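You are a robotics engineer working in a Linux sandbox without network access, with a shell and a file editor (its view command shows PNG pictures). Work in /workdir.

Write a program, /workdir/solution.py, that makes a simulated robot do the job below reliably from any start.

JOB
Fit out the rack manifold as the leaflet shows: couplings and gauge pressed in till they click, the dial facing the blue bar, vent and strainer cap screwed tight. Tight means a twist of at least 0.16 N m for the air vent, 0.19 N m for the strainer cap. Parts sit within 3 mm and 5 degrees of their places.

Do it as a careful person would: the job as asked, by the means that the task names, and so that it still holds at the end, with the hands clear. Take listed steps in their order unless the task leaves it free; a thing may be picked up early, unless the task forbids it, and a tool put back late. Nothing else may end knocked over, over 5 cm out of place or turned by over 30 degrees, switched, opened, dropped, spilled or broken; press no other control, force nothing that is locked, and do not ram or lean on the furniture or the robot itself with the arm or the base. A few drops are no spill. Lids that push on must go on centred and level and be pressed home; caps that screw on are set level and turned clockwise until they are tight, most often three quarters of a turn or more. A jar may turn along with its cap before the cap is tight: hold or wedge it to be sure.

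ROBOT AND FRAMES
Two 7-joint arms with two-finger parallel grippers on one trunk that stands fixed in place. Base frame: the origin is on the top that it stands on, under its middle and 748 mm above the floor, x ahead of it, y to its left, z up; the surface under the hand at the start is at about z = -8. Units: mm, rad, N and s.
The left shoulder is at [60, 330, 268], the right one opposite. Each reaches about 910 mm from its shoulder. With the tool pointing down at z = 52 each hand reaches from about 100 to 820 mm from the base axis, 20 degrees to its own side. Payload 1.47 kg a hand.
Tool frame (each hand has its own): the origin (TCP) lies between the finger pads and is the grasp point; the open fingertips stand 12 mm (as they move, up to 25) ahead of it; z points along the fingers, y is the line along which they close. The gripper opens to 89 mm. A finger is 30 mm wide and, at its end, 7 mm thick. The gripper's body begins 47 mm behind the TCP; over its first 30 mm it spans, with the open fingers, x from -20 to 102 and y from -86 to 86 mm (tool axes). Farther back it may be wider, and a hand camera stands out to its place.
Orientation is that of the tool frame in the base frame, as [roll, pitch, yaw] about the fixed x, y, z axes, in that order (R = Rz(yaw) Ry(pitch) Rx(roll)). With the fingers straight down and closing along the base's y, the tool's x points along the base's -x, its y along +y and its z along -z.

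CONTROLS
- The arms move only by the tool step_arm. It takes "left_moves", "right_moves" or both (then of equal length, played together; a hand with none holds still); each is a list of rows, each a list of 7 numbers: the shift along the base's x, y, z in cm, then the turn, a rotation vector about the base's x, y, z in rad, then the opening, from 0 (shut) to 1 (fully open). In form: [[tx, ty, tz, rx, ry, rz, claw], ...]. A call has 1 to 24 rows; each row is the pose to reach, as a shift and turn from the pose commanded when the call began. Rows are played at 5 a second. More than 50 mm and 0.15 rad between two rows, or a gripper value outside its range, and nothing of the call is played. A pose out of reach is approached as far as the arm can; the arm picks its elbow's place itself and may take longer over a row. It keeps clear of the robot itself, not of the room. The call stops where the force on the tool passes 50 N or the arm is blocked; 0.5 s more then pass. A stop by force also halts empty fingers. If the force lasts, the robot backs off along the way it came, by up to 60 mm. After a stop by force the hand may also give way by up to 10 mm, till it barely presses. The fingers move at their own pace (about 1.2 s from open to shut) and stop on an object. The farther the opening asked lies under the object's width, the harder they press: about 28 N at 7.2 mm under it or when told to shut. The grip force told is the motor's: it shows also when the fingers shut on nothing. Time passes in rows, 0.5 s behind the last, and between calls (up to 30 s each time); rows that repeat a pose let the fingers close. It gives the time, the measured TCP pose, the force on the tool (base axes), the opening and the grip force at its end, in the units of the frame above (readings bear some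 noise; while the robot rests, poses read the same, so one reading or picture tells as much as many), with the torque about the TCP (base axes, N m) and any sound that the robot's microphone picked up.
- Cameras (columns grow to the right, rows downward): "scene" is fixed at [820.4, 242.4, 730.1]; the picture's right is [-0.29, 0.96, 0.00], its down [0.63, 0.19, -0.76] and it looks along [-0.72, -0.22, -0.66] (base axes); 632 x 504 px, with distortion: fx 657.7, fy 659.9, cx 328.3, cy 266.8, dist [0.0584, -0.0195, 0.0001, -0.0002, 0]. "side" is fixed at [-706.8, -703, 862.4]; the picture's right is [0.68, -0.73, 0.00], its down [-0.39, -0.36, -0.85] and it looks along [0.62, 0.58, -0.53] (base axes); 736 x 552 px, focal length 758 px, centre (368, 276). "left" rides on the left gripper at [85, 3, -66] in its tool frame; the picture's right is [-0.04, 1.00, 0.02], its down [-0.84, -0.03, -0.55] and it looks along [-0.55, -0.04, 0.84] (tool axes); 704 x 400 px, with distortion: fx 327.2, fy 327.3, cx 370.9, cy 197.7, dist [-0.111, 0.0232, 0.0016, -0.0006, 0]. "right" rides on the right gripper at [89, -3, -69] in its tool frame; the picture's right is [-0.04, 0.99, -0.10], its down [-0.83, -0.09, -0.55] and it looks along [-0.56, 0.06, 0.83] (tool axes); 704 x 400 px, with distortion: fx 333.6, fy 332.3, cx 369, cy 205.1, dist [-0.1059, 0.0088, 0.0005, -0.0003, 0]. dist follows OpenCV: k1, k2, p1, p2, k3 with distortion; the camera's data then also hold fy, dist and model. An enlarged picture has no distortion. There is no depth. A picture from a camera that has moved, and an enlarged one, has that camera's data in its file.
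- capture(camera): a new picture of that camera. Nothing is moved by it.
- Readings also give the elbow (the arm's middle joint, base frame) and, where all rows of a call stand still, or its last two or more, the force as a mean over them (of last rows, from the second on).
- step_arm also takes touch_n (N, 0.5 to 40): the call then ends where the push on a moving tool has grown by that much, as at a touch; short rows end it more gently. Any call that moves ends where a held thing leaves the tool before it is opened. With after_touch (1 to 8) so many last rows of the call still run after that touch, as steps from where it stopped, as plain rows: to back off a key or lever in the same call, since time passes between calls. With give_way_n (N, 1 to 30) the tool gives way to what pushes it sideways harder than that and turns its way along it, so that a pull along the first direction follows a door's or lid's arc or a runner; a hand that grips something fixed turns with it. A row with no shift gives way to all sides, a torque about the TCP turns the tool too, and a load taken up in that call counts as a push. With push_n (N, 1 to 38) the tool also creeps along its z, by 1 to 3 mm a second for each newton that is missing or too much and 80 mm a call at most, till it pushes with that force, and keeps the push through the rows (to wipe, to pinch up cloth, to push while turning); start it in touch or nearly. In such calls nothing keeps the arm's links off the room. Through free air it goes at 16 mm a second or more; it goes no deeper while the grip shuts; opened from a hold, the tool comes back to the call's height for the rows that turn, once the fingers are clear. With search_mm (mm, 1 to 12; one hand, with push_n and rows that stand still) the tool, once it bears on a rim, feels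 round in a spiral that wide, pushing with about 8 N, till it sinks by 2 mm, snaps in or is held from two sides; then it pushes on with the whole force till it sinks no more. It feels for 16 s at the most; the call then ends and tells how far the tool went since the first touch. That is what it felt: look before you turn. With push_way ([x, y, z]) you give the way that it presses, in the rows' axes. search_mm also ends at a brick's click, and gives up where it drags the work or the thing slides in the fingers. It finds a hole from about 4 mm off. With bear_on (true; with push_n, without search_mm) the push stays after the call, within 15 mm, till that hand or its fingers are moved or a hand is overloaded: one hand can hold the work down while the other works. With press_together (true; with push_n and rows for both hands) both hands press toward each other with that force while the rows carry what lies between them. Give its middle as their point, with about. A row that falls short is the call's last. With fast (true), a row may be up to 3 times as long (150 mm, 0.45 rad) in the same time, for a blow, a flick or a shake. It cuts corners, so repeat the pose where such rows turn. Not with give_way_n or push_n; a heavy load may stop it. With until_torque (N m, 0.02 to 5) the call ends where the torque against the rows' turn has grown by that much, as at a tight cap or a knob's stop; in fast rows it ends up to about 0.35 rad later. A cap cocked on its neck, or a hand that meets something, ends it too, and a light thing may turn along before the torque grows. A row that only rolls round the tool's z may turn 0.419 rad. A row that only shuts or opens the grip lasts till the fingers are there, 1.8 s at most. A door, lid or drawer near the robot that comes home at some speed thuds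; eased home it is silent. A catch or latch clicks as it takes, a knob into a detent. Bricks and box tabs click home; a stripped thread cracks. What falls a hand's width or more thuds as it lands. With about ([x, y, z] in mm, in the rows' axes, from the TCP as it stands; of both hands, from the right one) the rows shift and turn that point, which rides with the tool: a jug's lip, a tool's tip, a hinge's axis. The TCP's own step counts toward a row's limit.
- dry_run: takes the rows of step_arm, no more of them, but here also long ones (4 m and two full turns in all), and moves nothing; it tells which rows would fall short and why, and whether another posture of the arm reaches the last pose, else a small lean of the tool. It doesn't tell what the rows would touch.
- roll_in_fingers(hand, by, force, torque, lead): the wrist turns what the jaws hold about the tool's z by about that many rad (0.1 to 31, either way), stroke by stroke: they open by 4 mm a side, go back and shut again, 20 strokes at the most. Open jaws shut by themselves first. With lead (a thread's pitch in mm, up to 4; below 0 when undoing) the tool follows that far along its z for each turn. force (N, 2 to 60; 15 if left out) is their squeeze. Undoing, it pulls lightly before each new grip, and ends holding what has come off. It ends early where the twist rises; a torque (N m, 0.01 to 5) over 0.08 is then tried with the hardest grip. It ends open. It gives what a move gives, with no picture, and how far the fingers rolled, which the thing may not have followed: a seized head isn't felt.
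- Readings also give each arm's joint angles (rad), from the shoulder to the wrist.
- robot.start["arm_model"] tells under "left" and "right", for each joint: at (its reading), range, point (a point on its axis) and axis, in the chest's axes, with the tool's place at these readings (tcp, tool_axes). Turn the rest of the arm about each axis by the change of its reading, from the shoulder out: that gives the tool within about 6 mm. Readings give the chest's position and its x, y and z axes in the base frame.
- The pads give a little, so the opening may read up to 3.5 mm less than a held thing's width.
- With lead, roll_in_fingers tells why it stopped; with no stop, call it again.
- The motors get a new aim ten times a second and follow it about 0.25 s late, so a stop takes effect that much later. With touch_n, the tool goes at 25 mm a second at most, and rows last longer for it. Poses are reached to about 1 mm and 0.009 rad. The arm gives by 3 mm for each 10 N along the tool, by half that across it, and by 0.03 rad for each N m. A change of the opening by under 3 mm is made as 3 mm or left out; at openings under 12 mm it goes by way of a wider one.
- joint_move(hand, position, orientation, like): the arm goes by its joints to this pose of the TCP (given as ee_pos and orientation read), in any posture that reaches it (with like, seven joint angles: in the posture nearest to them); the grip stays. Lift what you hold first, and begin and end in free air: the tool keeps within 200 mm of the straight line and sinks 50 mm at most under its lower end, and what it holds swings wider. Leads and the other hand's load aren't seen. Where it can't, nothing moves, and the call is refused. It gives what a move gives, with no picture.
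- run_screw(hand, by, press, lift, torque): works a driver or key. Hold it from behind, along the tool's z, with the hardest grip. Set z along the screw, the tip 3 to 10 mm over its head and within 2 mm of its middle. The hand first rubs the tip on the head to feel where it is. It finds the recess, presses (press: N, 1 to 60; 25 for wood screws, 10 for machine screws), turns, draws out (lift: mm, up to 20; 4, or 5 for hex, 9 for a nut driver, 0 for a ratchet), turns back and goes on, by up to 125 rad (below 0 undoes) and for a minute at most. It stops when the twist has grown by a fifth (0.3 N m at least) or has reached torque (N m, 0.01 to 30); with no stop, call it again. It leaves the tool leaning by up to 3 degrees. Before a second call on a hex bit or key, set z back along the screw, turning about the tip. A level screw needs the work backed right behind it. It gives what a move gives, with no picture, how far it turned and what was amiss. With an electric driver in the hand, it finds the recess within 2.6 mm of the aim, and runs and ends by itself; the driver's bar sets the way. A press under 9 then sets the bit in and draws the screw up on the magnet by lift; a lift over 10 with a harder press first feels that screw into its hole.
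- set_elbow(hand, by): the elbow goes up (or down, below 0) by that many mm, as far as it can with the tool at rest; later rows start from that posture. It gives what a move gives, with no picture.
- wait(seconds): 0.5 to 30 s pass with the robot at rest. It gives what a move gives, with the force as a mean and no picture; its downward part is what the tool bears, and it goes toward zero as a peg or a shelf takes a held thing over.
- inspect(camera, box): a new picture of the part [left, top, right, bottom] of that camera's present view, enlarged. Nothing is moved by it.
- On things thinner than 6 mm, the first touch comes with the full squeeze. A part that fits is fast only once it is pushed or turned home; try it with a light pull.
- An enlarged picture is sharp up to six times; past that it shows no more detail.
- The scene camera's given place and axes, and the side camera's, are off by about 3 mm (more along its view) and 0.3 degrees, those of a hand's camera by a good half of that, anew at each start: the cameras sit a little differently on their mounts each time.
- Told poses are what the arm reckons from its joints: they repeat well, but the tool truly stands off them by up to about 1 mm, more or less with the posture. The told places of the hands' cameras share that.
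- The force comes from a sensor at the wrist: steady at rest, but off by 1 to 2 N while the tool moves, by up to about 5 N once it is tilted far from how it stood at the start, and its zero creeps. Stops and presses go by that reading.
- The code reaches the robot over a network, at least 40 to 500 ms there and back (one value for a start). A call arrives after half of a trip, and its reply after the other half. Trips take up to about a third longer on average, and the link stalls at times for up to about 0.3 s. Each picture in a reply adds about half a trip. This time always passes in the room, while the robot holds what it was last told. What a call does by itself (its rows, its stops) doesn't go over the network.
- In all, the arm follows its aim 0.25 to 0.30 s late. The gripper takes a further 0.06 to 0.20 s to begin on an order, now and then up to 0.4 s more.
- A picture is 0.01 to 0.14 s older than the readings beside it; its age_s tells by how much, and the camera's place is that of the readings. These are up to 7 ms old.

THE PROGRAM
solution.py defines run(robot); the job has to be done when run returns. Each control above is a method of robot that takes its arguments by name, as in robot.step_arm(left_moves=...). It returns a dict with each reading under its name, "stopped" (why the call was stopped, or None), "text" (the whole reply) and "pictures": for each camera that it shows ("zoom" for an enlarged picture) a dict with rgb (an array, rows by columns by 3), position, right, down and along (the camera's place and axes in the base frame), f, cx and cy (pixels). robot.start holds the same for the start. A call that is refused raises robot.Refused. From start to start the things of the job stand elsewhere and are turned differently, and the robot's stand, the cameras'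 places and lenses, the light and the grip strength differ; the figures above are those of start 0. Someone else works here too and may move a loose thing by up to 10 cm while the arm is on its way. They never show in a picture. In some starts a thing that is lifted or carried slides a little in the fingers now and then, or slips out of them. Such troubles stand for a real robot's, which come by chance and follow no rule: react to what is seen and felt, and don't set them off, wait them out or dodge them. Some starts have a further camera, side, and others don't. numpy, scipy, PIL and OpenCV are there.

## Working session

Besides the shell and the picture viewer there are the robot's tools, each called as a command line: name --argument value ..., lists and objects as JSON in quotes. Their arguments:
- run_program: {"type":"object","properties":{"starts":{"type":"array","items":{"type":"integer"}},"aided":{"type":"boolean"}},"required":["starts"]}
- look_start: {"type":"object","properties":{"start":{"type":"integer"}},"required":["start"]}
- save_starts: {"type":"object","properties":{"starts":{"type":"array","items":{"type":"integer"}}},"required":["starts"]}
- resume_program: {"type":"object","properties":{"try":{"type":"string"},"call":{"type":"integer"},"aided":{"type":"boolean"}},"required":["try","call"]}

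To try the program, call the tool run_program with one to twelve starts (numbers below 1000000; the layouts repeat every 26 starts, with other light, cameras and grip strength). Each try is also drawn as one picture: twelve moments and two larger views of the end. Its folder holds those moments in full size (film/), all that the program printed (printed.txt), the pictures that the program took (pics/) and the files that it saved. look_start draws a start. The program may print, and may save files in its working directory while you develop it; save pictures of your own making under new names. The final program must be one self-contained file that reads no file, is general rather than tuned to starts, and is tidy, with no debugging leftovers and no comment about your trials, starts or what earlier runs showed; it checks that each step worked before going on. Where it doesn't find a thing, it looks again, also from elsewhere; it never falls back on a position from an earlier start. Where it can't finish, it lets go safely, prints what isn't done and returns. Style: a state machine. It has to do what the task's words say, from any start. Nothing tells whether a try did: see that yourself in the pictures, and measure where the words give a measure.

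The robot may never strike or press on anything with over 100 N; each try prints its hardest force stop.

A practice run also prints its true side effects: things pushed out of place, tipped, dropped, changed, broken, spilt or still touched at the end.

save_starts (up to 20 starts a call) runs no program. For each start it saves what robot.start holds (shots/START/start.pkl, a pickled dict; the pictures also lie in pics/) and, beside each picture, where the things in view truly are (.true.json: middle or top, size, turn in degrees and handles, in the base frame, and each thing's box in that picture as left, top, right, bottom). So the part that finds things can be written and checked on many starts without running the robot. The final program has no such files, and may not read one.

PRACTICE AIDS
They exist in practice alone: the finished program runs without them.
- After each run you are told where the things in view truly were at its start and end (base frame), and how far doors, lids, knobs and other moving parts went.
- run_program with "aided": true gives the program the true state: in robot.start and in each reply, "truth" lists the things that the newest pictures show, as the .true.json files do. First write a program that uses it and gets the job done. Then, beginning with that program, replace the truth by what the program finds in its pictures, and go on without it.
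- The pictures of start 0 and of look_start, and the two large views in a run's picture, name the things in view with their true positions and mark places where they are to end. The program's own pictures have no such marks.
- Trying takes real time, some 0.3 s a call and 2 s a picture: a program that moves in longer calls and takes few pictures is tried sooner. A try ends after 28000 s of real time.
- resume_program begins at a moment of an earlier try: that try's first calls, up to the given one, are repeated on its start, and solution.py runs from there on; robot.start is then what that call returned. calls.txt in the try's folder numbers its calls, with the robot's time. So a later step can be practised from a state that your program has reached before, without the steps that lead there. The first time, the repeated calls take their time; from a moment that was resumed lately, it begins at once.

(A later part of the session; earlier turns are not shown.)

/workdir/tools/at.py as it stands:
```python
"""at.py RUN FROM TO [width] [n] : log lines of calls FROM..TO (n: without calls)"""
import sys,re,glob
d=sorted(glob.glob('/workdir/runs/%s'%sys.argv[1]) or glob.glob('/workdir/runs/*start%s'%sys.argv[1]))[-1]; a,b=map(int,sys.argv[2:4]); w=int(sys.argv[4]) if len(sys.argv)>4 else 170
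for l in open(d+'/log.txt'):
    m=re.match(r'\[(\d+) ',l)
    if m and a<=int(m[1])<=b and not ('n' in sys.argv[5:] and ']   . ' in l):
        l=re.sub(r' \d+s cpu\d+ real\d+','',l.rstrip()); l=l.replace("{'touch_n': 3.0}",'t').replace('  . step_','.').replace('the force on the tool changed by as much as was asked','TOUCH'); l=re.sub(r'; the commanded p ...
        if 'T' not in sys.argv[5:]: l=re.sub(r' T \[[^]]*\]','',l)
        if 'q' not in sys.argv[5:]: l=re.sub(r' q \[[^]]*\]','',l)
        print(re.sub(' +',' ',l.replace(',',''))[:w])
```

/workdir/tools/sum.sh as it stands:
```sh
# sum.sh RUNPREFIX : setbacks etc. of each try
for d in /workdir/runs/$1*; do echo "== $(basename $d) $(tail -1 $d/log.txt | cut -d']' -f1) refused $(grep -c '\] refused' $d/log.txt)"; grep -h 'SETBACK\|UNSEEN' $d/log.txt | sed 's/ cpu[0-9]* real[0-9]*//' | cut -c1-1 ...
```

run_program --starts '[257,258,259,261,262,263,264,265,266,267,268,269]'

```text
start 257: the program ran to its end; ended at 1174 s after 559 calls; force stops 0; side effects: none; picture: runs/048_start257/film.png
truly, at the start (base frame, mm): mesh strainer middle [200.0, -514.0, 18.0], turned 42.0 degrees; blue port coupling middle [335.0, 0.0, 5.0], turned 1.0 degrees; blue port coupling middle [415.0, 137.0, 5.0], turned 157.0 degrees; blue port coupling middle [208.0, -149.0, 5.0], turned -95.0 degrees; red port coupling middle [185.0, 244.0, 5.0], turned -77.0 degrees; red port coupling middle [458.0, 32.0, 5.0], turned -53.0 degrees; red port coupling middle [157.0, 73.0, 5.0], turned -164.0 degrees; strainer cap middle [460.0, -441.0, 6.0], turned 100.0 degrees; air vent middle [397.0, -287.0, 7.0], turned -130.0 degrees; push-in gauge middle [350.0, -605.0, 4.0], turned -11.0 degrees; manifold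 leaflet middle [623.0, -285.0, 124.0], turned -89.0 degrees
truly, at the end (base frame, mm): mesh strainer middle [294.0, -239.0, 66.0], turned 110.0 degrees; blue port coupling middle [296.0, -169.0, 72.0], turned 155.0 degrees; blue port coupling middle [296.0, -67.0, 72.0], turned -158.0 degrees; blue port coupling middle [295.0, -118.0, 71.0], turned -179.0 degrees; red port coupling middle [356.0, -169.0, 72.0], turned -69.0 degrees; red port coupling middle [356.0, -118.0, 71.0], turned 17.0 degrees; red port coupling middle [357.0, -68.0, 71.0], turned 65.0 degrees; strainer cap middle [295.0, -238.0, 84.0], turned -97.0 degrees; air vent middle [295.0, -308.0, 73.0], turned -141.0 degrees; push-in gauge middle [356.0, -276.0, 83.0], turned -90.0 degrees

start 258: the program ran to its end; ended at 1224 s after 604 calls; force stops 0; side effects: none; picture: runs/048_start258/film.png
truly, at the start (base frame, mm): mesh strainer middle [368.0, -75.0, 18.0], turned 142.0 degrees; blue port coupling middle [218.0, -28.0, 5.0], turned 8.0 degrees; blue port coupling middle [159.0, -106.0, 5.0], turned -59.0 degrees; blue port coupling middle [26.0, 124.0, 5.0], turned -86.0 degrees; red port coupling middle [322.0, -331.0, 5.0], turned 82.0 degrees; red port coupling middle [180.0, 168.0, 5.0], turned 131.0 degrees; red port coupling middle [78.0, -108.0, 5.0], turned 12.0 degrees; strainer cap middle [280.0, 60.0, 6.0], turned -101.0 degrees; air vent middle [523.0, -279.0, 7.0], turned -62.0 degrees; push-in gauge middle [186.0, -213.0, 4.0], turned 115.0 degrees; manifold leaflet middle [557.0, 7.0, 123.0], turned -54.0 degrees
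truly, at the end (base frame, mm): mesh strainer middle [338.0, -249.0, 69.0], turned 135.0 degrees; blue port coupling middle [292.0, -192.0, 75.0], turned 24.0 degrees; blue port coupling middle [258.0, -149.0, 75.0], turned -36.0 degrees; blue port coupling middle [225.0, -108.0, 76.0], turned 133.0 degrees; red port coupling middle [342.0, -151.0, 75.0], turned -73.0 degrees; red port coupling middle [275.0, -67.0, 75.0], turned -9.0 degrees; red port coupling middle [309.0, -109.0, 75.0], turned -6.0 degrees; strainer cap middle [338.0, -250.0, 88.0], turned 104.0 degrees; air vent middle [383.0, -307.0, 77.0], turned 107.0 degrees; push-in gauge middle [413.0, -240.0, 87.0], turned -52.0 degrees

start 259: the program ran to its end; ended at 1198 s after 565 calls; force stops 0; side effects: none; picture: runs/048_start259/film.png
truly, at the start (base frame, mm): mesh strainer middle [416.0, -531.0, 20.0], turned 156.0 degrees; blue port coupling middle [197.0, -56.0, 7.0], turned 43.0 degrees; blue port coupling middle [264.0, -401.0, 7.0], turned 123.0 degrees; blue port coupling middle [119.0, -23.0, 7.0], turned 67.0 degrees; red port coupling middle [415.0, 278.0, 7.0], turned -62.0 degrees; red port coupling middle [164.0, -130.0, 7.0], turned 169.0 degrees; red port coupling middle [423.0, 156.0, 7.0], turned 76.0 degrees; strainer cap middle [124.0, 91.0, 8.0], turned 91.0 degrees; air vent middle [416.0, -347.0, 9.0], turned 161.0 degrees; push-in gauge middle [185.0, -266.0, 6.0], turned 171.0 degrees; manifold leaflet middle [568.0, -198.0, 121.0], turned -86.0 degrees; thread tape roll middle [651.0, 174.0, 3.0], turned -54.0 degrees
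truly, at the end (base frame, mm): mesh strainer middle [302.0, -221.0, 71.0], turned -130.0 degrees; blue port coupling middle [283.0, -41.0, 76.0], turned -156.0 degrees; blue port coupling middle [294.0, -147.0, 77.0], turned -62.0 degrees; blue port coupling middle [289.0, -94.0, 77.0], turned -152.0 degrees; red port coupling middle [358.0, -141.0, 77.0], turned -176.0 degrees; red port coupling middle [352.0, -87.0, 77.0], turned -179.0 degrees; red port coupling middle [347.0, -34.0, 76.0], turned 33.0 degrees; strainer cap middle [302.0, -220.0, 90.0], turned -150.0 degrees; air vent middle [310.0, -293.0, 79.0], turned 78.0 degrees; push-in gauge middle [371.0, -252.0, 89.0], turned -84.0 degrees

start 261: the program ran to its end; ended at 1595 s after 650 calls; force stops 1, the hardest at 50 N; side effects: none; picture: runs/048_start261/film.png
truly, at the start (base frame, mm): mesh strainer middle [248.0, -501.0, 15.0], turned -40.0 degrees; blue port coupling middle [149.0, -299.0, 2.0], turned 89.0 degrees; blue port coupling middle [397.0, -302.0, 2.0], turned -132.0 degrees; blue port coupling middle [400.0, -367.0, 2.0], turned 173.0 degrees; red port coupling middle [425.0, -152.0, 2.0], turned 101.0 degrees; red port coupling middle [314.0, -147.0, 2.0], turned -95.0 degrees; red port coupling middle [199.0, 97.0, 2.0], turned -6.0 degrees; strainer cap middle [178.0, -546.0, 3.0], turned -36.0 degrees; air vent middle [432.0, -569.0, 4.0], turned -6.0 degrees; push-in gauge middle [119.0, -449.0, 1.0], turned 126.0 degrees; manifold leaflet middle [564.0, -286.0, 114.0], turned -99.0 degrees; thread tape roll middle [630.0, 26.0, -1.0], turned 108.0 degrees
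truly, at the end (base frame, mm): mesh strainer middle [264.0, -371.0, 63.0], turned -16.0 degrees; blue port coupling middle [269.0, -302.0, 68.0], turned 101.0 degrees; blue port coupling middle [277.0, -200.0, 68.0], turned 170.0 degrees; blue port coupling middle [273.0, -251.0, 68.0], turned 126.0 degrees; red port coupling middle [338.0, -205.0, 68.0], turned 36.0 degrees; red port coupling middle [330.0, -307.0, 68.0], turned 157.0 degrees; red port coupling middle [334.0, -256.0, 68.0], turned -49.0 degrees; strainer cap middle [264.0, -372.0, 81.0], turned 171.0 degrees; air vent middle [258.0, -441.0, 70.0], turned -74.0 degrees; push-in gauge middle [323.0, -414.0, 80.0], turned -94.0 degrees

start 262: the program ran to its end; ended at 1292 s after 531 calls; force stops 0; side effects: none; picture: runs/048_start262/film.png
truly, at the start (base frame, mm): mesh strainer middle [214.0, -336.0, 23.0], turned -82.0 degrees; blue port coupling middle [180.0, -13.0, 10.0], turned 120.0 degrees; blue port coupling middle [379.0, -28.0, 10.0], turned 130.0 degrees; blue port coupling middle [425.0, -175.0, 10.0], turned -139.0 degrees; red port coupling middle [182.0, -232.0, 10.0], turned -58.0 degrees; red port coupling middle [435.0, -100.0, 10.0], turned -122.0 degrees; red port coupling middle [449.0, -332.0, 10.0], turned -53.0 degrees; strainer cap middle [262.0, -577.0, 11.0], turned 56.0 degrees; air vent middle [312.0, -681.0, 12.0], turned 170.0 degrees; push-in gauge middle [429.0, -657.0, 9.0], turned 78.0 degrees; manifold leaflet middle [594.0, -234.0, 134.0], turned -85.0 degrees
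truly, at the end (base frame, mm): mesh strainer middle [302.0, -317.0, 71.0], turned -56.0 degrees; blue port coupling middle [291.0, -145.0, 76.0], turned -177.0 degrees; blue port coupling middle [294.0, -196.0, 76.0], turned 162.0 degrees; blue port coupling middle [297.0, -247.0, 77.0], turned 166.0 degrees; red port coupling middle [352.0, -141.0, 76.0], turned -176.0 degrees; red port coupling middle [356.0, -192.0, 76.0], turned -175.0 degrees; red port coupling middle [359.0, -243.0, 76.0], turned 58.0 degrees; strainer cap middle [303.0, -317.0, 89.0], turned 60.0 degrees; air vent middle [308.0, -386.0, 78.0], turned 139.0 degrees; push-in gauge middle [367.0, -349.0, 88.0], turned -86.0 degrees

start 263: the program ran to its end; ended at 1494 s after 656 calls; force stops 0; side effects: none; picture: runs/048_start263/film.png
truly, at the start (base frame, mm): mesh strainer middle [388.0, -427.0, 18.0], turned -28.0 degrees; blue port coupling middle [430.0, -33.0, 5.0], turned -51.0 degrees; blue port coupling middle [366.0, -345.0, 5.0], turned -110.0 degrees; blue port coupling middle [106.0, -199.0, 5.0], turned 61.0 degrees; red port coupling middle [302.0, -112.0, 5.0], turned 25.0 degrees; red port coupling middle [489.0, -177.0, 5.0], turned 44.0 degrees; red port coupling middle [179.0, 59.0, 5.0], turned -142.0 degrees; strainer cap middle [156.0, -434.0, 6.0], turned 127.0 degrees; air vent middle [57.0, -547.0, 7.0], turned 69.0 degrees; push-in gauge middle [153.0, -649.0, 4.0], turned -79.0 degrees; thread tape roll middle [650.0, 40.0, 2.0], turned -125.0 degrees; parts carton middle [637.0, 188.0, 36.0], turned -139.0 degrees
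truly, at the end (base frame, mm): mesh strainer middle [227.0, -359.0, 66.0], turned -102.0 degrees; blue port coupling middle [240.0, -239.0, 73.0], turned 80.0 degrees; blue port coupling middle [246.0, -187.0, 72.0], turned 62.0 degrees; blue port coupling middle [234.0, -289.0, 72.0], turned 37.0 degrees; red port coupling middle [296.0, -296.0, 71.0], turned 8.0 degrees; red port coupling middle [307.0, -194.0, 72.0], turned 20.0 degrees; red port coupling middle [301.0, -245.0, 71.0], turned -29.0 degrees; strainer cap middle [227.0, -358.0, 84.0], turned -154.0 degrees; air vent middle [219.0, -428.0, 73.0], turned 98.0 degrees; push-in gauge middle [284.0, -402.0, 83.0], turned -96.0 degrees

start 264: the program ran to its end; ended at 1380 s after 640 calls; force stops 0; side effects: none; picture: runs/048_start264/film.png
truly, at the start (base frame, mm): mesh strainer middle [191.0, -48.0, 15.0], turned -98.0 degrees; blue port coupling middle [171.0, 164.0, 2.0], turned -173.0 degrees; blue port coupling middle [416.0, -10.0, 2.0], turned 157.0 degrees; blue port coupling middle [97.0, -111.0, 2.0], turned 36.0 degrees; red port coupling middle [422.0, -141.0, 2.0], turned 160.0 degrees; red port coupling middle [503.0, 142.0, 2.0], turned 99.0 degrees; red port coupling middle [137.0, -245.0, 2.0], turned 163.0 degrees; strainer cap middle [174.0, -588.0, 3.0], turned -108.0 degrees; air vent middle [63.0, -226.0, 4.0], turned -133.0 degrees; push-in gauge middle [323.0, -465.0, 30.0], turned 102.0 degrees; manifold leaflet middle [575.0, -264.0, 127.0], turned -101.0 degrees; thread tape roll middle [624.0, 102.0, -2.0], turned -148.0 degrees
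truly, at the end (base frame, mm): mesh strainer middle [238.0, -273.0, 64.0], turned -105.0 degrees; blue port coupling middle [253.0, -151.0, 69.0], turned 37.0 degrees; blue port coupling middle [246.0, -203.0, 69.0], turned 167.0 degrees; blue port coupling middle [259.0, -99.0, 69.0], turned -161.0 degrees; red port coupling middle [315.0, -159.0, 69.0], turned 68.0 degrees; red port coupling middle [321.0, -107.0, 69.0], turned 36.0 degrees; red port coupling middle [308.0, -211.0, 69.0], turned 157.0 degrees; strainer cap middle [238.0, -274.0, 82.0], turned 55.0 degrees; air vent middle [229.0, -344.0, 71.0], turned 180.0 degrees; push-in gauge middle [296.0, -319.0, 81.0], turned -96.0 degrees

start 265: the program ran to its end; ended at 1553 s after 668 calls; force stops 0; side effects: none; picture: runs/048_start265/film.png
truly, at the start (base frame, mm): mesh strainer middle [261.0, -516.0, 15.0], turned -140.0 degrees; blue port coupling middle [416.0, -174.0, 2.0], turned 127.0 degrees; blue port coupling middle [411.0, -112.0, 2.0], turned 173.0 degrees; blue port coupling middle [170.0, -270.0, 2.0], turned 11.0 degrees; red port coupling middle [167.0, 27.0, 2.0], turned 88.0 degrees; red port coupling middle [436.0, -344.0, 2.0], turned 35.0 degrees; red port coupling middle [252.0, -155.0, 2.0], turned -131.0 degrees; strainer cap middle [190.0, -447.0, 3.0], turned 72.0 degrees; air vent middle [239.0, -605.0, 4.0], turned 37.0 degrees; push-in gauge middle [171.0, -386.0, 2.0], turned -112.0 degrees
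truly, at the end (base frame, mm): mesh strainer middle [306.0, -364.0, 65.0], turned -117.0 degrees; blue port coupling middle [305.0, -240.0, 70.0], turned -45.0 degrees; blue port coupling middle [305.0, -188.0, 70.0], turned -180.0 degrees; blue port coupling middle [306.0, -293.0, 70.0], turned -12.0 degrees; red port coupling middle [368.0, -239.0, 70.0], turned 158.0 degrees; red port coupling middle [367.0, -187.0, 70.0], turned -36.0 degrees; red port coupling middle [369.0, -292.0, 70.0], turned 173.0 degrees; strainer cap middle [307.0, -364.0, 83.0], turned 115.0 degrees; air vent middle [308.0, -436.0, 72.0], turned -5.0 degrees; push-in gauge middle [371.0, -402.0, 82.0], turned -90.0 degrees

start 266: the program ran to its end; ended at 1122 s after 532 calls; force stops 0; side effects: none; picture: runs/048_start266/film.png
truly, at the start (base frame, mm): mesh strainer middle [334.0, -57.0, 18.0], turned -132.0 degrees; blue port coupling middle [606.0, 111.0, 4.0], turned 4.0 degrees; blue port coupling middle [585.0, 214.0, 4.0], turned 148.0 degrees; blue port coupling middle [429.0, 101.0, 4.0], turned 26.0 degrees; red port coupling middle [750.0, -104.0, 4.0], turned -15.0 degrees; red port coupling middle [869.0, 115.0, 4.0], turned -79.0 degrees; red port coupling middle [770.0, 123.0, 4.0], turned 119.0 degrees; strainer cap middle [316.0, 82.0, 5.0], turned -46.0 degrees; air vent middle [552.0, -109.0, 7.0], turned -76.0 degrees; push-in gauge middle [315.0, 198.0, 4.0], turned -115.0 degrees; manifold leaflet middle [582.0, -261.0, 117.0], turned 178.0 degrees
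truly, at the end (base frame, mm): mesh strainer middle [464.0, 22.0, 66.0], turned -111.0 degrees; blue port coupling middle [586.0, 17.0, 71.0], turned 85.0 degrees; blue port coupling middle [638.0, 16.0, 71.0], turned 63.0 degrees; blue port coupling middle [535.0, 20.0, 72.0], turned 92.0 degrees; red port coupling middle [635.0, -46.0, 71.0], turned -136.0 degrees; red port coupling middle [532.0, -43.0, 71.0], turned -172.0 degrees; red port coupling middle [584.0, -44.0, 71.0], turned 62.0 degrees; strainer cap middle [464.0, 22.0, 84.0], turned -115.0 degrees; air vent middle [394.0, 24.0, 74.0], turned 126.0 degrees; push-in gauge middle [424.0, -39.0, 83.0], turned 178.0 degrees

start 267: the program ran to its end; ended at 1571 s after 721 calls; force stops 0; side effects: none; picture: runs/048_start267/film.png
truly, at the start (base frame, mm): mesh strainer middle [584.0, -295.0, 20.0], turned -136.0 degrees; blue port coupling middle [121.0, -13.0, 7.0], turned -143.0 degrees; blue port coupling middle [213.0, 109.0, 7.0], turned -1.0 degrees; blue port coupling middle [319.0, -29.0, 7.0], turned 12.0 degrees; red port coupling middle [146.0, 180.0, 7.0], turned 116.0 degrees; red port coupling middle [265.0, 48.0, 7.0], turned -55.0 degrees; red port coupling middle [157.0, -203.0, 7.0], turned 45.0 degrees; strainer cap middle [365.0, -426.0, 7.0], turned 55.0 degrees; air vent middle [220.0, -288.0, 9.0], turned -62.0 degrees; push-in gauge middle [320.0, -292.0, 6.0], turned -166.0 degrees; manifold leaflet middle [529.0, -38.0, 124.0], turned -56.0 degrees
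truly, at the end (base frame, mm): mesh strainer middle [290.0, -180.0, 68.0], turned -96.0 degrees; blue port coupling middle [246.0, -126.0, 73.0], turned 169.0 degrees; blue port coupling middle [182.0, -48.0, 74.0], turned -160.0 degrees; blue port coupling middle [214.0, -87.0, 73.0], turned 32.0 degrees; red port coupling middle [261.0, -48.0, 73.0], turned -29.0 degrees; red port coupling middle [228.0, -9.0, 74.0], turned 62.0 degrees; red port coupling middle [294.0, -87.0, 74.0], turned 169.0 degrees; strainer cap middle [291.0, -180.0, 85.0], turned 3.0 degrees; air vent middle [335.0, -233.0, 75.0], turned -133.0 degrees; push-in gauge middle [362.0, -169.0, 85.0], turned -51.0 degrees

start 268: the program ran to its end; ended at 1308 s after 615 calls; force stops 0; side effects: none; picture: runs/048_start268/film.png
truly, at the start (base frame, mm): mesh strainer middle [393.0, -387.0, 17.0], turned 147.0 degrees; blue port coupling middle [228.0, -23.0, 3.0], turned -154.0 degrees; blue port coupling middle [186.0, 119.0, 3.0], turned -138.0 degrees; blue port coupling middle [129.0, -240.0, 3.0], turned -104.0 degrees; red port coupling middle [306.0, -24.0, 3.0], turned 91.0 degrees; red port coupling middle [463.0, 3.0, 3.0], turned 161.0 degrees; red port coupling middle [371.0, -32.0, 3.0], turned 57.0 degrees; strainer cap middle [389.0, -309.0, 4.0], turned 50.0 degrees; air vent middle [274.0, -602.0, 5.0], turned 129.0 degrees; push-in gauge middle [420.0, -550.0, 3.0], turned -89.0 degrees; manifold leaflet middle [557.0, -286.0, 120.0], turned -97.0 degrees
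truly, at the end (base frame, mm): mesh strainer middle [265.0, -260.0, 68.0], turned 148.0 degrees; blue port coupling middle [264.0, -186.0, 74.0], turned -165.0 degrees; blue port coupling middle [263.0, -132.0, 74.0], turned -157.0 degrees; blue port coupling middle [262.0, -78.0, 74.0], turned 44.0 degrees; red port coupling middle [329.0, -185.0, 74.0], turned 143.0 degrees; red port coupling middle [326.0, -77.0, 74.0], turned 25.0 degrees; red port coupling middle [328.0, -131.0, 74.0], turned -166.0 degrees; strainer cap middle [266.0, -260.0, 87.0], turned -143.0 degrees; air vent middle [267.0, -334.0, 76.0], turned 62.0 degrees; push-in gauge middle [332.0, -298.0, 86.0], turned -88.0 degrees

start 269: the program ran to its end; ended at 1079 s after 542 calls; force stops 1, the hardest at 50 N; side effects: none; picture: runs/048_start269/film.png
truly, at the start (base frame, mm): mesh strainer middle [163.0, -198.0, 22.0], turned -145.0 degrees; blue port coupling middle [102.0, -131.0, 9.0], turned -117.0 degrees; blue port coupling middle [410.0, 142.0, 9.0], turned 157.0 degrees; blue port coupling middle [391.0, -223.0, 9.0], turned 154.0 degrees; red port coupling middle [390.0, -2.0, 9.0], turned -146.0 degrees; red port coupling middle [219.0, -650.0, 9.0], turned 100.0 degrees; red port coupling middle [364.0, -382.0, 9.0], turned -28.0 degrees; strainer cap middle [324.0, -31.0, 10.0], turned 16.0 degrees; air vent middle [133.0, -570.0, 11.0], turned -155.0 degrees; push-in gauge middle [315.0, -667.0, 8.0], turned 63.0 degrees; manifold leaflet middle [581.0, -284.0, 139.0], turned -86.0 degrees
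truly, at the end (base frame, mm): mesh strainer middle [244.0, -327.0, 71.0], turned -143.0 degrees; blue port coupling middle [238.0, -204.0, 77.0], turned 161.0 degrees; blue port coupling middle [235.0, -153.0, 76.0], turned 69.0 degrees; blue port coupling middle [241.0, -256.0, 76.0], turned 19.0 degrees; red port coupling middle [297.0, -149.0, 76.0], turned 47.0 degrees; red port coupling middle [300.0, -201.0, 76.0], turned -19.0 degrees; red port coupling middle [303.0, -253.0, 76.0], turned -69.0 degrees; strainer cap middle [245.0, -327.0, 89.0], turned -16.0 degrees; air vent middle [249.0, -398.0, 78.0], turned 154.0 degrees; push-in gauge middle [309.0, -361.0, 88.0], turned -87.0 degrees
```

```bash
cd /workdir && ls runs | tail -20 | tr '\n' ' '; sh tools/sum.sh 048; grep -H 'SCREWED' runs/048*/log.txt | sed 's/runs.048_start//; s/.log.txt:[^]]*]//' | paste - - 
```

```text
045_start250 045_start251 045_start252 045_start253 045_start254 045_start255 045_start256 045_start260 048_start257 048_start258 048_start259 048_start261 048_start262 048_start263 048_start264 048_start265 048_start266 048_start267 048_start268 048_start269 == 048_start257 [559 1174s cpu136 real1279 refused 0
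[71 191s] SETBACK Misplaced the left jaws read 10 mm instead of 22 mm
== 048_start258 [603 1224s cpu146 real1341 refused 1
[228 447s] SETBACK Setback the left arm was stopped on its way
== 048_start259 [565 1198s cpu112 real1281 refused 0
== 048_start261 [649 1595s cpu154 real1576 refused 1
[59 184s] UNSEEN
[376 887s] SETBACK Setback the strainer has slipped out
[474 1141s] SETBACK Setback the right arm was stopped on its way
== 048_start262 [530 1292s cpu123 real1335 refused 1
[141 354s] SETBACK Misplaced the left jaws read 11 mm instead of 22 mm
[317 740s] SETBACK NoWay no room for the left arm
== 048_start263 [656 1494s cpu151 real1498 refused 0
[192 448s] SETBACK Setback the left arm was stopped: stopped (left hand): the held thing left the tool; the commanded pose is now 
[355 787s] SETBACK Setback the left arm was stopped on its way
== 048_start264 [640 1380s cpu164 real1483 refused 0
[103 245s] SETBACK Setback the left arm was stopped on its way
[276 578s] SETBACK Setback the right arm was stopped on its way
== 048_start265 [668 1553s cpu180 real1552 refused 0
[533 1219s] SETBACK Setback the right arm was stopped: stopped (right hand): the held thing left the tool; the commanded pose is n
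== 048_start266 [531 1122s cpu111 real1269 refused 1
== 048_start267 [719 1571s cpu193 real1638 refused 2
[228 495s] SETBACK Setback the right arm was stopped on its way
[292 638s] SETBACK Setback the left arm was stopped: stopped (left hand): the held thing left the tool; the commanded pose is now 
== 048_start268 [615 1308s cpu150 real1379 refused 0
[233 492s] SETBACK Setback the left arm was stopped on its way
== 048_start269 [542 1079s cpu105 real1160 refused 0
257 SCREWED 22.72 0.33	257 SCREWED 21.71 0.25
258 SCREWED 21.44 0.29	258 SCREWED 23.84 0.28
259 SCREWED 22.02 0.31	259 SCREWED 28.61 0.21
261 SCREWED 22.26 0.31	261 SCREWED 26.75 0.28
262 SCREWED 18.88 0.31	262 SCREWED 21.57 0.26
263 SCREWED 22.78 0.31	263 SCREWED 27.99 0.26
264 SCREWED 22.6 0.27	264 SCREWED 28.57 0.27
265 SCREWED 18.15 0.29	265 SCREWED 23.92 0.28
266 SCREWED 20.47 0.29	266 SCREWED 20.59 0.26
267 SCREWED 15.76 0.29	267 SCREWED 28.12 0.26
268 SCREWED 22.64 0.3	268 SCREWED 23.32 0.27
269 SCREWED 19.07 0.29	269 SCREWED 20.96 0.27
```

```bash
cd /workdir && python3 tools/at.py 048_start257 58 80 170 | cut -c1-190; echo; python3 tools/at.py 048_start262 128 150 170 | cut -c1-190; grep -h '\] refused' runs/048*/log.txt | cut -c1-260
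```

```text
[58] . l t [139.5 -40.3 37.9] F [0.2 -0.2 0.4] w 0.0 23.0
[59] . l t [140.6 -40.4 26.8] F [0.3 -0.2 0.5] w 0.0 22.5
[60] . l t [139.9 -39.7 18.3] F [0.4 -0.2 0.3] w 0.0 23.2 10: TOUCH 
[60] LEVEL error left [140. -40. 20.18] -0.4
[61] . l [139.6 -39.8 89.9] F [0.2 -0.2 0.0] w 0.0 22.2
[61] manifold [ 325.35 -169.33 -6.19 -90.2 101.92] {'left': array([ 0.87 -0.99 3.26]) 'right': array([-0.03 1.35 -3.31]) 'scene': array([-0.15 -0.2 3.54]) 'side': array([
[61] HEMMED air vent [ 395.99 -287.25 7.16] [4.06 4.06]
[61] STATE choose None
[61] PLAN red coupling [456.96 31.73 4.92] lying left red 1 cost 3.31 z [-0.82 0. -0.57] x [ 0.57 0. -0.82] open 39.22
[61] STATE pick red 1
[62] . l [139.8 -40.0 90.0] F [0.4 -0.2 0.2] w 38.9 0.0
[63] . joint l [139.6 -39.2 140.2] F [0.4 -0.3 0.3] w 38.9 0.0
[64] . joint l [445.2 46.6 95.3] F [0.2 -0.6 0.5] w 38.9 0.0
[65] TRUE red coupling [458.14 32.03 4.92]
[66] . l [447.1 47.3 94.7] F [0.2 -0.3 0.4] w 38.9 0.0
[67] . l t [446.5 46.7 38.5] F [0.2 -0.1 0.6] w 38.9 0.0
[68] . l t [447.1 46.9 27.3] F [0.2 -0.1 0.5] w 38.9 0.0
[69] . l t [446.8 47.1 22.2] F [0.4 -0.1 0.8] w 38.9 0.0 6: TOUCH 
[69] BENCH error -0.33
[70] . l t [446.6 47.2 24.3] F [0.3 -0.2 0.4] w 38.9 0.0
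[71] . l [446.7 47.2 24.2] F [0.4 -0.1 0.3] w 10.1 0.1
[71] SETBACK Misplaced the left jaws read 10 mm instead of 22 mm
[71] STATE recover red 1
[72] . l [446.7 47.2 24.2] F [0.4 -0.1 0.4] w 38.9 0.2
[73] . l [446.7 47.5 94.6] F [0.1 -0.1 1.0] w 38.9 0.1
[73] STATE find red 1
[74] . joint l [510.9 261.6 547.0] F [0.4 0.0 0.1] w 38.9 0.1
[75] . joint l [240.5 689.1 517.0] F [0.4 0.2 0.5] w 38.9 0.1
[76] . joint l [-151.1 619.0 536.8] F [0.2 -0.2 0.3] w 38.9 0.1
[77] . joint r [-73.8 -734.2 466.2] F [-0.1 0.1 0.2] w 0.0 22.7
[78] . joint r [305.7 -740.7 387.7] F [0.0 0.2 0.5] w 0.0 22.8
[79] . joint r [569.9 -421.7 304.4] F [0.2 0.3 0.6] w 0.0 22.9
[80] . joint r [488.0 5.4 223.1] F [0.3 0.3 0.4] w 0.0 22.3

[128] . l [330.9 -187.4 94.4] F [0.4 -3.4 -1.4] w 21.6 28.0
[128] STATE leave_in_port red 2
[129] . l [331.9 -187.0 94.8] F [1.0 -0.9 0.7] w 24.8 0.0
[130] . l [331.8 -187.0 94.7] F [0.9 -1.2 1.0] w 32.9 0.1
[131] . l [331.6 -187.2 169.1] F [1.0 -0.4 0.7] w 32.9 0.0
[131] STATE fasten red 2
[131] STATE step_done red 2
[131] STATE choose red 2
[131] PLAN red coupling [ 447.64 -331.63 9.72] lying left red 3 cost 3.85 z [-0.94 0. -0.34] x [ 0.34 0. -0.94] open 39.3
[131] STATE pick red 3
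[132] . l [331.7 -187.3 168.9] F [1.1 -0.7 0.7] w 39.6 0.2
[133] . joint l [436.2 -316.3 148.4] F [0.5 -0.1 -0.1] w 39.6 0.1
[134] . joint l [436.1 -316.8 100.0] F [0.6 -0.1 -0.3] w 39.6 0.0
[135] TRUE red coupling [ 448.68 -331.66 9.72]
[136] . l [436.9 -316.0 99.8] F [0.6 -0.2 -0.2] w 39.6 0.0
[137] . l t [437.1 -317.2 41.2] F [0.7 0.2 -0.1] w 39.6 0.2
[138] . l t [437.3 -315.9 30.4] F [0.6 -0.1 0.0] w 39.6 0.0
[139] . l t [437.2 -316.1 25.9] F [0.6 0.2 1.1] w 39.6 0.0 9: TOUCH 
[139] BENCH error -0.42
[140] . l t [436.7 -316.3 28.0] F [0.6 -0.3 0.0] w 39.6 0.0
[141] . l [436.8 -316.3 27.9] F [0.5 -0.1 -0.2] w 10.8 0.2
[141] SETBACK Misplaced the left jaws read 11 mm instead of 22 mm
[141] STATE recover red 3
[142] . l [436.8 -316.3 27.9] F [0.5 -0.3 0.0] w 39.6 0.0
[143] . l [436.5 -316.1 98.5] F [0.7 -0.2 -0.5] w 39.6 0.0
[143] STATE find red 3
[144] . joint l [421.8 -297.5 232.1] F [1.0 -0.3 0.1] w 39.6 0.0
[146] . joint l [421.5 -297.6 281.3] F [0.6 -0.6 0.2] w 39.6 0.1
[147] . joint l [700.9 188.3 364.0] F [0.0 -0.8 0.0] w 39.6 0.0
[148] . joint l [529.2 653.5 435.2] F [-0.2 -0.6 0.1] w 39.6 0.0
[149] . joint l [132.9 791.8 492.8] F [-0.2 -0.6 0.1] w 39.6 0.0
[150] . joint l [-149.5 619.7 537.1] F [-0.3 -0.1 0.0] w 39.6 0.2
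[535 1095s cpu141 real1236] refused [1.18 0.49 0.19 1.83 0.38 1.27 0.67] joint_move was refused: it found no way there; nothing moved
[473 1137s cpu120 real1221] refused [-1.03 -0.04 -0.04  2.45  0.46  1.6   0.37] joint_move was refused: it found no way there; nothing moved
[208 510s cpu101 real752] refused [ 1.93  0.42 -0.39  2.05 -1.18  1.24  2.38] joint_move was refused: it found no way there; nothing moved
[69 184s cpu74 real531] refused [ 1.09  0.71 -0.33  1.49 -0.92  0.99 -1.21] joint_move was refused: it found no way there; nothing moved
[252 557s cpu115 real821] refused [ 1.56  0.18  0.06  2.16 -0.52  1.65 -0.44] joint_move was refused: it found no way there; nothing moved
[536 1141s cpu179 real1289] refused [ 1.41  0.66 -0.17  1.26 -0.25  1.59  2.38] joint_move was refused: it found no way there; nothing moved
```

```bash
cd /workdir && cat src/40_rig.py src/50_plan.py
```

```text
# ----------------------------------------------------------------------------
# The robot's controls
# ----------------------------------------------------------------------------
TOUCH = 3.0  # N


class Setback(Exception):
    """A step did not work as it should."""


class Refusal(Setback):
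    """The robot did not take a call."""


def rows_through(start, goals, step=30.0, swing=0.12):
    """Poses, at most `step` mm and `swing` rad apart, that lead straight from goal to goal."""
    poses = []
    for goal in goals:
        shift, spin = (goal - start)[:3, 3], turn_between(start, goal)
        count = max(1, int(np.ceil(max(norm(shift) / step, norm(spin) / swing))))
        poses += [shifted(turned(start, spin * k / count), shift * k / count) for k in range(1, count + 1)]
        start = goal
    return poses


class Rig:
    """Sends the calls and keeps the latest readings and the commanded poses."""

    def __init__(self, robot):
        self.robot = robot
        self.readings = dict(robot.start)
        chest_axes = Rotation.from_matrix(np.array(self.readings["chest axes"]).T).as_matrix()
        chest = pose_of(chest_axes, self.readings["chest position"])
        self.arms = {hand: Arm(self.readings["arm_model"][hand], chest) for hand in HANDS}
        self.aim = {hand: self.pose(hand) for hand in HANDS}
        self.jaws = {hand: self.opening(hand) for hand in HANDS}
        self.lenses = dict(self.readings["pictures"])
        for camera in HANDS + ("scene",):
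            if camera not in self.lenses:
                self.lenses[camera] = robot.capture(camera=camera)["pictures"][camera]
        self.corrections = {camera: np.eye(4) for camera in self.lenses}
        self.bench_tones = {camera: USUAL_BENCH_TONES for camera in self.lenses}
        self.mounts = {hand: inverse(self.pose(hand)) @ View(self.lenses[hand], hand, np.eye(4)).told
                       for hand in HANDS}
        self.clicked = False

    def pose(self, hand):
        axes = Rotation.from_euler("xyz", self.readings[hand + "_orientation"]).as_matrix()
        return pose_of(axes, self.readings[hand + "_ee_pos"])

    def height(self, hand):
        return self.readings[hand + "_ee_pos"][2]

    def joints(self, hand):
        return np.array(self.readings[hand + "_joint angles"])

    def opening(self, hand):
        return self.readings[hand + "_width"]

    def force(self, hand):
        return np.array(self.readings[hand + "_force"])

    def torque(self, hand):
        return np.array(self.readings[hand + "_ft_torque"])

    def balls(self, hand):
        """Balls (x, y, z, radius) that cover an arm and its hand as they stand."""
        arm = self.arms[hand]
        centres, radii = arm.link_balls(*arm.chain(self.joints(hand)[None])[:2])
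        tool = np.vstack([palm_balls(self.mounts[hand]), finger_balls(self.opening(hand))])
        return np.vstack([np.c_[centres[0], radii], np.c_[carry(self.pose(hand), tool[:, :3]), tool[:, 3]]])

    def call(self, control, **arguments):
        try:
            reply = getattr(self.robot, control)(**arguments)
        except self.robot.Refused as refusal:
            raise Refusal(f"{control} was refused: {refusal}") from None
        self.readings.update(reply)
        self.clicked |= any(word in str(reply.get("heard")) for word in ("snap", "click"))
        DBG.call(self, control, arguments, reply)  #DBG
        return reply

    def follow(self, hand, poses, **options):
        """Moves through the poses, one a row. Tells whether the move was stopped on its way."""
        claw = float(np.clip(self.jaws[hand] / FULL_OPENING, 0, 1))
        for first in range(0, len(poses), 24):
            start, part = self.aim[hand], poses[first:first + 24]
            rows = [[*((pose - start)[:3, 3] / 10).tolist(), *turn_between(start, pose).tolist(), claw]
                    for pose in part]
            reply = self.call("step_arm", **{hand + "_moves": rows}, **options)
            short = any("out of reach" in key for key in reply)
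            self.aim[hand] = self.pose(hand) if reply["stopped"] or short else part[-1]
            if reply["stopped"]:
                return True
            if short and norm((self.pose(hand) - part[-1])[:3, 3]) > 2:
                raise Setback(f"the {hand} arm fell short of its pose")
        return False

    def glide(self, hand, goal, step=30.0, swing=0.12, rest=0, **options):
        """Moves straight to a pose. Tells whether the move was stopped on its way."""
        return self.follow(hand, rows_through(self.aim[hand], [goal], step, swing) + [goal] * rest, **options)

    def move(self, hand, goal, step=30.0, rest=0):
        """Moves straight to a pose through free air."""
        if self.glide(hand, goal, step, rest=rest):
            raise Setback(f"the {hand} arm was stopped on its way")

    def rise(self, hand, by, step=30.0):
        self.move(hand, shifted(self.aim[hand], by * UP), step)

    def lower(self, hand, goal, offset, step):
        """Feels its way to an offset from a pose, making up for what the arm misses its aim by. True at a touch."""
        pose = self.pose(hand)
        aim = shifted(turned(self.aim[hand], turn_between(pose, goal)), (goal - pose)[:3, 3] + offset)
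        return self.glide(hand, aim, step, rest=1, touch_n=TOUCH)

    def set_jaws(self, hand, opening):
        self.jaws[hand] = float(np.clip(opening, 0, FULL_OPENING))
        self.follow(hand, [self.aim[hand]] * 3)

    def swing(self, hand, joints, goal):
        """Moves by the joints to a pose, in the posture nearest to the given one."""
        reply = self.call("joint_move", hand=hand, position=goal[:3, 3].tolist(), orientation=roll_pitch_yaw(goal),
                          like=joints.tolist())
        self.aim[hand] = self.pose(hand) if reply["stopped"] else goal
        if reply["stopped"]:
            raise Setback(f"the {hand} arm was stopped: {reply['stopped']}")

    def bear(self, hand, push, zero, contact):
        """Shifts the aim so that the tool bears straight down on `contact` with `push` N and no side force."""
        missing = push * UP - (self.force(hand) - zero)
        lever = (contact - self.pose(hand)[:3, 3]) / 1000
        change = -self.arms[hand].compliance(self.joints(hand)) @ np.r_[missing, np.cross(lever, missing)]
        return self.glide(hand, shifted(turned(self.aim[hand], change[3:]), change[:3]), step=2.5, rest=2)

    def search(self, hand, reach, push):
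        """Feels round for a hole under what the hand holds. Gives what the robot tells of it."""
        row = [0.0] * 6 + [self.jaws[hand] / FULL_OPENING]
        reply = self.call("step_arm", **{hand + "_moves": [row] * 4}, search_mm=reach, push_n=push, push_way=[0, 0, -1])
        self.aim[hand] = self.pose(hand)
        return reply["stopped"] or ""

    def view_of(self, picture, camera):
        view = View(picture, camera, self.corrections[camera])
        view.robot_balls = np.vstack([self.balls(hand) for hand in HANDS])
        view.bench_tones = self.bench_tones[camera]
        return view

    def look(self, camera):
        view = self.view_of(self.call("capture", camera=camera)["pictures"][camera], camera)
        DBG.view(view)  #DBG
        return view

    def blind_view(self, camera):
        """The camera's present geometry, without a new picture."""
        view = self.view_of(self.lenses[camera], camera)
        if camera in HANDS:
            view.pose = self.pose(camera) @ self.mounts[camera] @ self.corrections[camera]
        return view

    def zoom(self, camera, points, border):
        """An enlarged picture that shows the points and `border` mm around them."""
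        whole, points = self.blind_view(camera), np.atleast_2d(points)
        pixels = whole.project(points)
        spare = (border * whole.focal[0] / np.maximum(whole.depth(points), 20))[:, None]
        low = np.clip((pixels - spare).min(0), 0, whole.size - 16)
        high = np.clip((pixels + spare).max(0) + 1, low + 16, whole.size)
        box = [int(value) for value in (*low, *high)]
        view = self.view_of(self.call("inspect", camera=camera, box=box)["pictures"]["zoom"], camera)
        DBG.view(view)  #DBG
        return view


# ----------------------------------------------------------------------------
# Planning of clear postures and ways
# ----------------------------------------------------------------------------
TRAVEL_GAP = 10.0


class NoWay(Setback):
    """No clear way was found; nothing has moved."""


def ball_gap(centres, radii, other_centres, other_radii):
    squares = ((centres ** 2).sum(-1)[..., :, None] + (other_centres ** 2).sum(-1)[..., None, :]
               - 2 * centres @ np.swapaxes(other_centres, -1, -2))
    return (np.sqrt(np.maximum(squares, 0)) - radii[:, None] - other_radii).min((-1, -2))


class Planner:
    """Plans for one arm, with its jaws at a given opening and perhaps a load, among given solids."""

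    def __init__(self, rig, hand, solids, opening=None, load=None, hazard=None, other_parked=False, leeway=0.0):
        self.rig, self.hand, self.arm, self.solids = rig, hand, rig.arms[hand], solids
        self.hazard = hazard  # tells, for places, how bad it would be if the load fell from there
        opening = max(rig.opening(hand), rig.jaws[hand]) if opening is None else opening
        palm = palm_balls(rig.mounts[hand]) + [0, 0, 0, 3]
        load = np.empty((0, 4)) if load is None else load
        self.tool = np.vstack([palm, finger_balls(opening), load])
        fingers = [(0, side * (opening / 2 + out), tip_reach(opening) - back, 20)
                   for side in (-1, 1) for out, back in ((4, 12), (30, 65))]
        self.rough_tool = np.vstack([palm[8:], fingers, load])
        # The robot lets a hand a few mm at most into these balls around the columns of its arms.
        columns = np.array([(*arm.shoulder[:2], *ball) for arm in rig.arms.values() for ball in ((66, 89), (164, 78))])
        self.columns = columns[:, :3], columns[:, 3] - leeway
        self.hand_balls = self.tool[:len(self.tool) - len(load)]
        partner = rig.arms[other(hand)]
        posture = park_posture(partner) if other_parked else rig.joints(other(hand))
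        points, directions, tool = partner.chain(posture[None])
        centres, radii = partner.link_balls(points, directions)
        self.partner = (np.vstack([centres[0], carry(tool[0], [[20, 0, -110], [0, 0, -30]])]), np.r_[radii, 100, 90])

    @staticmethod
    def placed(poses, balls):
        return balls[:, :3] @ np.swapaxes(poses[:, :3, :3], 1, 2) + poses[:, None, :3, 3]

    def tool_gap(self, poses, enough=20.0):
        """Gap between the hand alone and the room, for each pose."""
        return clearance(self.solids, self.placed(poses, self.tool), self.tool[:, 3], enough)

    def column_gap(self, poses):
        return ball_gap(self.placed(poses, self.hand_balls), self.hand_balls[:, 3], *self.columns)

    def gap(self, joints, floor=-np.inf):
        """Gap between the whole arm and everything else, and between the TCP and the height `floor`, for each posture."""
        points, directions, poses = self.arm.chain(joints)
        links, link_radii = self.arm.link_balls(points, directions)
        outer = np.concatenate([links[:, 11:], self.placed(poses, self.rough_tool)], 1)
        radii = np.r_[link_radii[11:], self.rough_tool[:, 3]]
        own = np.min([self.column_gap(poses), ball_gap(links[:, 11:], link_radii[11:], *self.columns),
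                      ball_gap(outer[:, 2:], radii[2:], links[:, :6], link_radii[:6]) - 18,
                      ball_gap(outer[:, 8:], radii[8:], links[:, 9:12], link_radii[9:12]) - 10,
                      ball_gap(outer, radii, *self.partner) - 18,
                      ball_gap(links[:, 5:11], link_radii[5:11], *self.partner) - 18], 0)
        room = np.min([self.tool_gap(poses), clearance(self.solids, links[:, 5:], link_radii[5:] + 10, 20.0),
                       poses[:, 2, 3] - floor], 0)
        return np.where(own > 0, room, np.minimum(room, own))

    def trace(self, joints, ways):
        """Follows ways (one a row, each a series of poses) from postures.

        Gives the postures at their ends and the least gap on each; below 0 where the arm cannot follow.
        """
        joints, least = joints.copy(), np.full(len(joints), np.inf)
        for k in range(ways.shape[1]):
            rows = np.flatnonzero(least > 0)
            if not len(rows):
                break
            found, reached = self.arm.solve(ways[rows, k], joints[rows])
            smooth = reached & (self.arm.room(found) > JOINT_MARGIN) & (np.abs(found - joints[rows]).max(1) < 0.7)
            joints[rows] = found
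            least[rows] = np.minimum(least[rows], np.where(smooth, self.gap(found), -1))
        return joints, least

    def reach(self, poses, lifts=None, start=None):
        """Clear postures for the poses; with `lifts`, those from which the hand comes straight down these shifts.

        Gives the index of the pose, the posture and a cost, one entry a posture.
        The cost includes the way from the posture `start`, or from the present one.
        """
        start = self.rig.joints(self.hand) if start is None else start
        poses = np.asarray(poses).reshape(-1, 4, 4)
        nothing = np.empty(0, int), np.empty((0, 7)), np.empty(0)
        clear = np.flatnonzero(self.tool_gap(poses, 1.0) > 0) if len(poses) else []
        if not len(clear):
            return nothing
        index, joints = self.arm.postures(poses[clear], start)
        if not len(index):
            return nothing
        gap = self.gap(joints)
        index, joints, gap = clear[index[gap > 0]], joints[gap > 0], gap[gap > 0]
        cost = self.arm.strain(joints) + 2 * ramp(gap, 6, 0)
        if lifts is not None and len(index):
            ways = np.repeat(poses[index, None], 4, 1)
            ways[:, :, :3, 3] += lifts[index, None] * np.array([[0.15], [0.4], [0.7], [1]])
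            joints, least = self.trace(joints, ways)
            index, joints, cost = index[least > 0], joints[least > 0], cost[least > 0]
        if not len(index):
            return nothing
        free = self.gap(joints) > 0.5 * TRAVEL_GAP
        cost = np.maximum(cost, self.arm.strain(joints)) + self.exposure(start, joints)
        wrist_flips = joints[:, 5] * start[5] < 0
        cost += (0.4 if self.hazard else 0.12) * (norm((joints - start) * [1, 1, 1, 1, 0.8, 0.8, 0.5]) + 4 * wrist_flips)
        return index[free], joints[free], cost[free]

    def exposure(self, starts, ends):
        """For lines in joint space, the length (m) of the load's way, weighted by the hazard on it."""
        joints = starts + np.linspace(0, 1, 7)[:, None, None] * (ends - starts)
        if not self.hazard or not joints.size:
            return 0.0
        places = self.arm.chain(joints.reshape(-1, 7))[2][:, :3, 3].reshape(7, -1, 3)
        return (norm(np.diff(places, axis=0)) * self.hazard((places[1:] + places[:-1]) / 2)).sum(0) / 1000

    def low_postures(self, start, goal, chance):
        """Postures between two others, with the tool hardly higher than it is at these."""
        share = chance.uniform(0.1, 0.9, (50, 1))
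        joints = start + share * (goal - start) + chance.normal(0, 0.1, (50, 7))
        poses, (first, last) = self.arm.chain(joints)[2], self.arm.chain(np.array([start, goal]))[2][:, :3, 3]
        poses[:, :3, 3] = first + share * (last - first) + chance.normal(0, 60, (50, 3))
        poses[:, 2, 3] = max(first[2], last[2]) + chance.uniform(-20, 90, 50)
        joints, reached = self.arm.solve(poses, joints)
        return joints[reached]

    def raised(self, joints):
        """Postures with the tool ever higher above where `joints` has it."""
        pose, found = self.arm.chain(joints[None])[2][0], [joints]
        for height in (50, 120, 200, 280):
            posture, reached = self.arm.solve(shifted(pose, height * UP)[None], found[-1][None])
            if not reached[0]:
                break
            found.append(posture[0])
        return found[1:]

    def way(self, goal):
        """Postures that lead from the present one to `goal`, joined by straight lines in joint space."""
        start = self.rig.joints(self.hand)
        ends = np.array([start, goal])
        end_gaps = self.gap(ends)
        if end_gaps[1] < -3:
            raise NoWay(f"no room for the {self.hand} arm")
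        upright, places = [], self.arm.chain(ends)[2][:, :3, 3]
        floor = min(*places[:, 2], 150) - 3 * TRAVEL_GAP
        for place, joints in zip(places, ends):
            swing = self.arm.sense * heading(place - self.arm.shoulder)
            upright += [[swing, -0.25, 0, 1.75, roll, 1.55, joints[6]] for roll in (0, joints[4])]
        nodes = np.array([start, goal, *self.raised(start), *self.raised(goal), *upright])
        chance = np.random.default_rng(0)
        if self.hazard:
            nodes = np.vstack([nodes, self.low_postures(start, goal, chance)])
        checked = {}
        for extra in (0, 40, 80, 120):
            share = chance.random((extra, 1))
            strewn = (nodes[chance.integers(len(nodes), size=extra)] * share
                      + nodes[chance.integers(len(nodes), size=extra)] * (1 - share) + chance.normal(0, 0.3, (extra, 7)))
            fresh = strewn if extra else nodes[2:]
            fresh = fresh[(self.arm.room(fresh) > JOINT_MARGIN) & (self.gap(fresh, floor) > TRAVEL_GAP)]
            nodes = np.vstack([nodes if extra else ends, fresh])
            route = self.shortest_clear_route(nodes, end_gaps, floor, checked)
            if route:
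                return list(nodes[route[1:]])
        raise NoWay(f"no clear way for the {self.hand} arm")

    def shortest_clear_route(self, nodes, end_gaps, floor, checked):
        """The shortest route from node 0 to node 1; an edge is checked only once a route would use it."""
        tolls = 0.15 + 0.1 * self.arm.strain(nodes)
        lengths = norm((nodes[:, None] - nodes) * [1, 1, 1, 1, 0.6, 0.6, 0.3]) + tolls[:, None] + tolls
        a, b = np.triu_indices(len(nodes), 1)
        lengths[a, b] = lengths[b, a] = lengths[a, b] + 4 * self.exposure(nodes[a], nodes[b])
        for _ in range(150):
            for (a, b), clear in checked.items():
                if not clear:
                    lengths[a, b] = lengths[b, a] = np.inf
            before = dijkstra(lengths, indices=0, return_predecessors=True)[1]
            if before[1] < 0:
                return None
            route = [1]
            while route[0]:
                route.insert(0, int(before[route[0]]))
            for a, b in zip(route, route[1:]):
                if (a, b) not in checked:
                    span = np.abs(nodes[b] - nodes[a]).max()
                    share = np.linspace(0, 1, int(span / 0.03) + 2)
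                    need = np.full(len(share), TRAVEL_GAP)
                    for node, distance in ((a, share * span), (b, (1 - share) * span)):
                        if node < 2:
                            need = np.minimum(need, end_gaps[node] - 1 + 15 * distance)
                    checked[a, b] = (self.gap(nodes[a] + share[:, None] * (nodes[b] - nodes[a]), floor) >= need).all()
                if not checked[a, b]:
                    break
            else:
                return route
        return None

    def legs(self, start, goal):
        """Cuts a line in joint space into legs on which the tool keeps near a straight line."""
        share = np.linspace(0, 1, 13)[:, None]
        places = self.arm.chain(start + share * (goal - start))[2][:, :3, 3]
        bow = norm(places - (places[0] + share * (places[-1] - places[0]))).max()
        dip = places[[0, -1], 2].min() - places[:, 2].min()
        if bow < 150 and dip < 35 and np.abs(goal - start).max() < 2.4:
            return [goal]
        middle = (start + goal) / 2
        return self.legs(start, middle) + self.legs(middle, goal)

    def steer(self, goal, pose):
        """Leads the tool row by row along the line to a posture, leaving the elbow to the robot."""
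        start = self.rig.joints(self.hand)
        share = np.linspace(0, 1, int(np.abs(goal - start).sum() / 0.1) + 2)[1:, None]
        poses = list(self.arm.chain(start + share * (goal - start))[2])
        if self.rig.follow(self.hand, rows_through(self.rig.aim[self.hand], poses[:-1] + [pose])):
            raise Setback(f"the {self.hand} arm was stopped on its way")

    def travel(self, goal, pose=None):
        """Brings the arm to the posture `goal` (and the tool exactly to `pose`) on a clear way."""
        for _ in range(5):
            stops = [self.rig.joints(self.hand)] + self.way(goal)
            legs = [leg for a, b in zip(stops, stops[1:]) for leg in self.legs(a, b)]
            ends = list(self.arm.chain(np.array(legs))[2])
            ends[-1] = ends[-1] if pose is None else pose
            for leg, end in zip(legs, ends):
                try:
                    self.rig.swing(self.hand, leg, end)
                except Refusal:
                    DBG.log("refused", leg.round(2), __import__("sys").exc_info()[1])  #DBG
                    self.steer(leg, end)
                if leg is legs[-1]:
                    return
                if np.abs(self.rig.joints(self.hand) - leg).max() > 0.35:
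                    DBG.log("posture off", (self.rig.joints(self.hand) - leg).round(2), leg.round(2))  #DBG
                    break
        raise Setback(f"the {self.hand} arm does not take the planned posture")


def park_posture(arm):
    """High up and turned outward, so that the arm and the bulge of its shoulder are away from the work."""
    return np.array([arm.sense * (2.2 if arm.shoulder[1] > 0 else -2.8), -0.25, 0, 1.4, 0, 1.9, 0])
```

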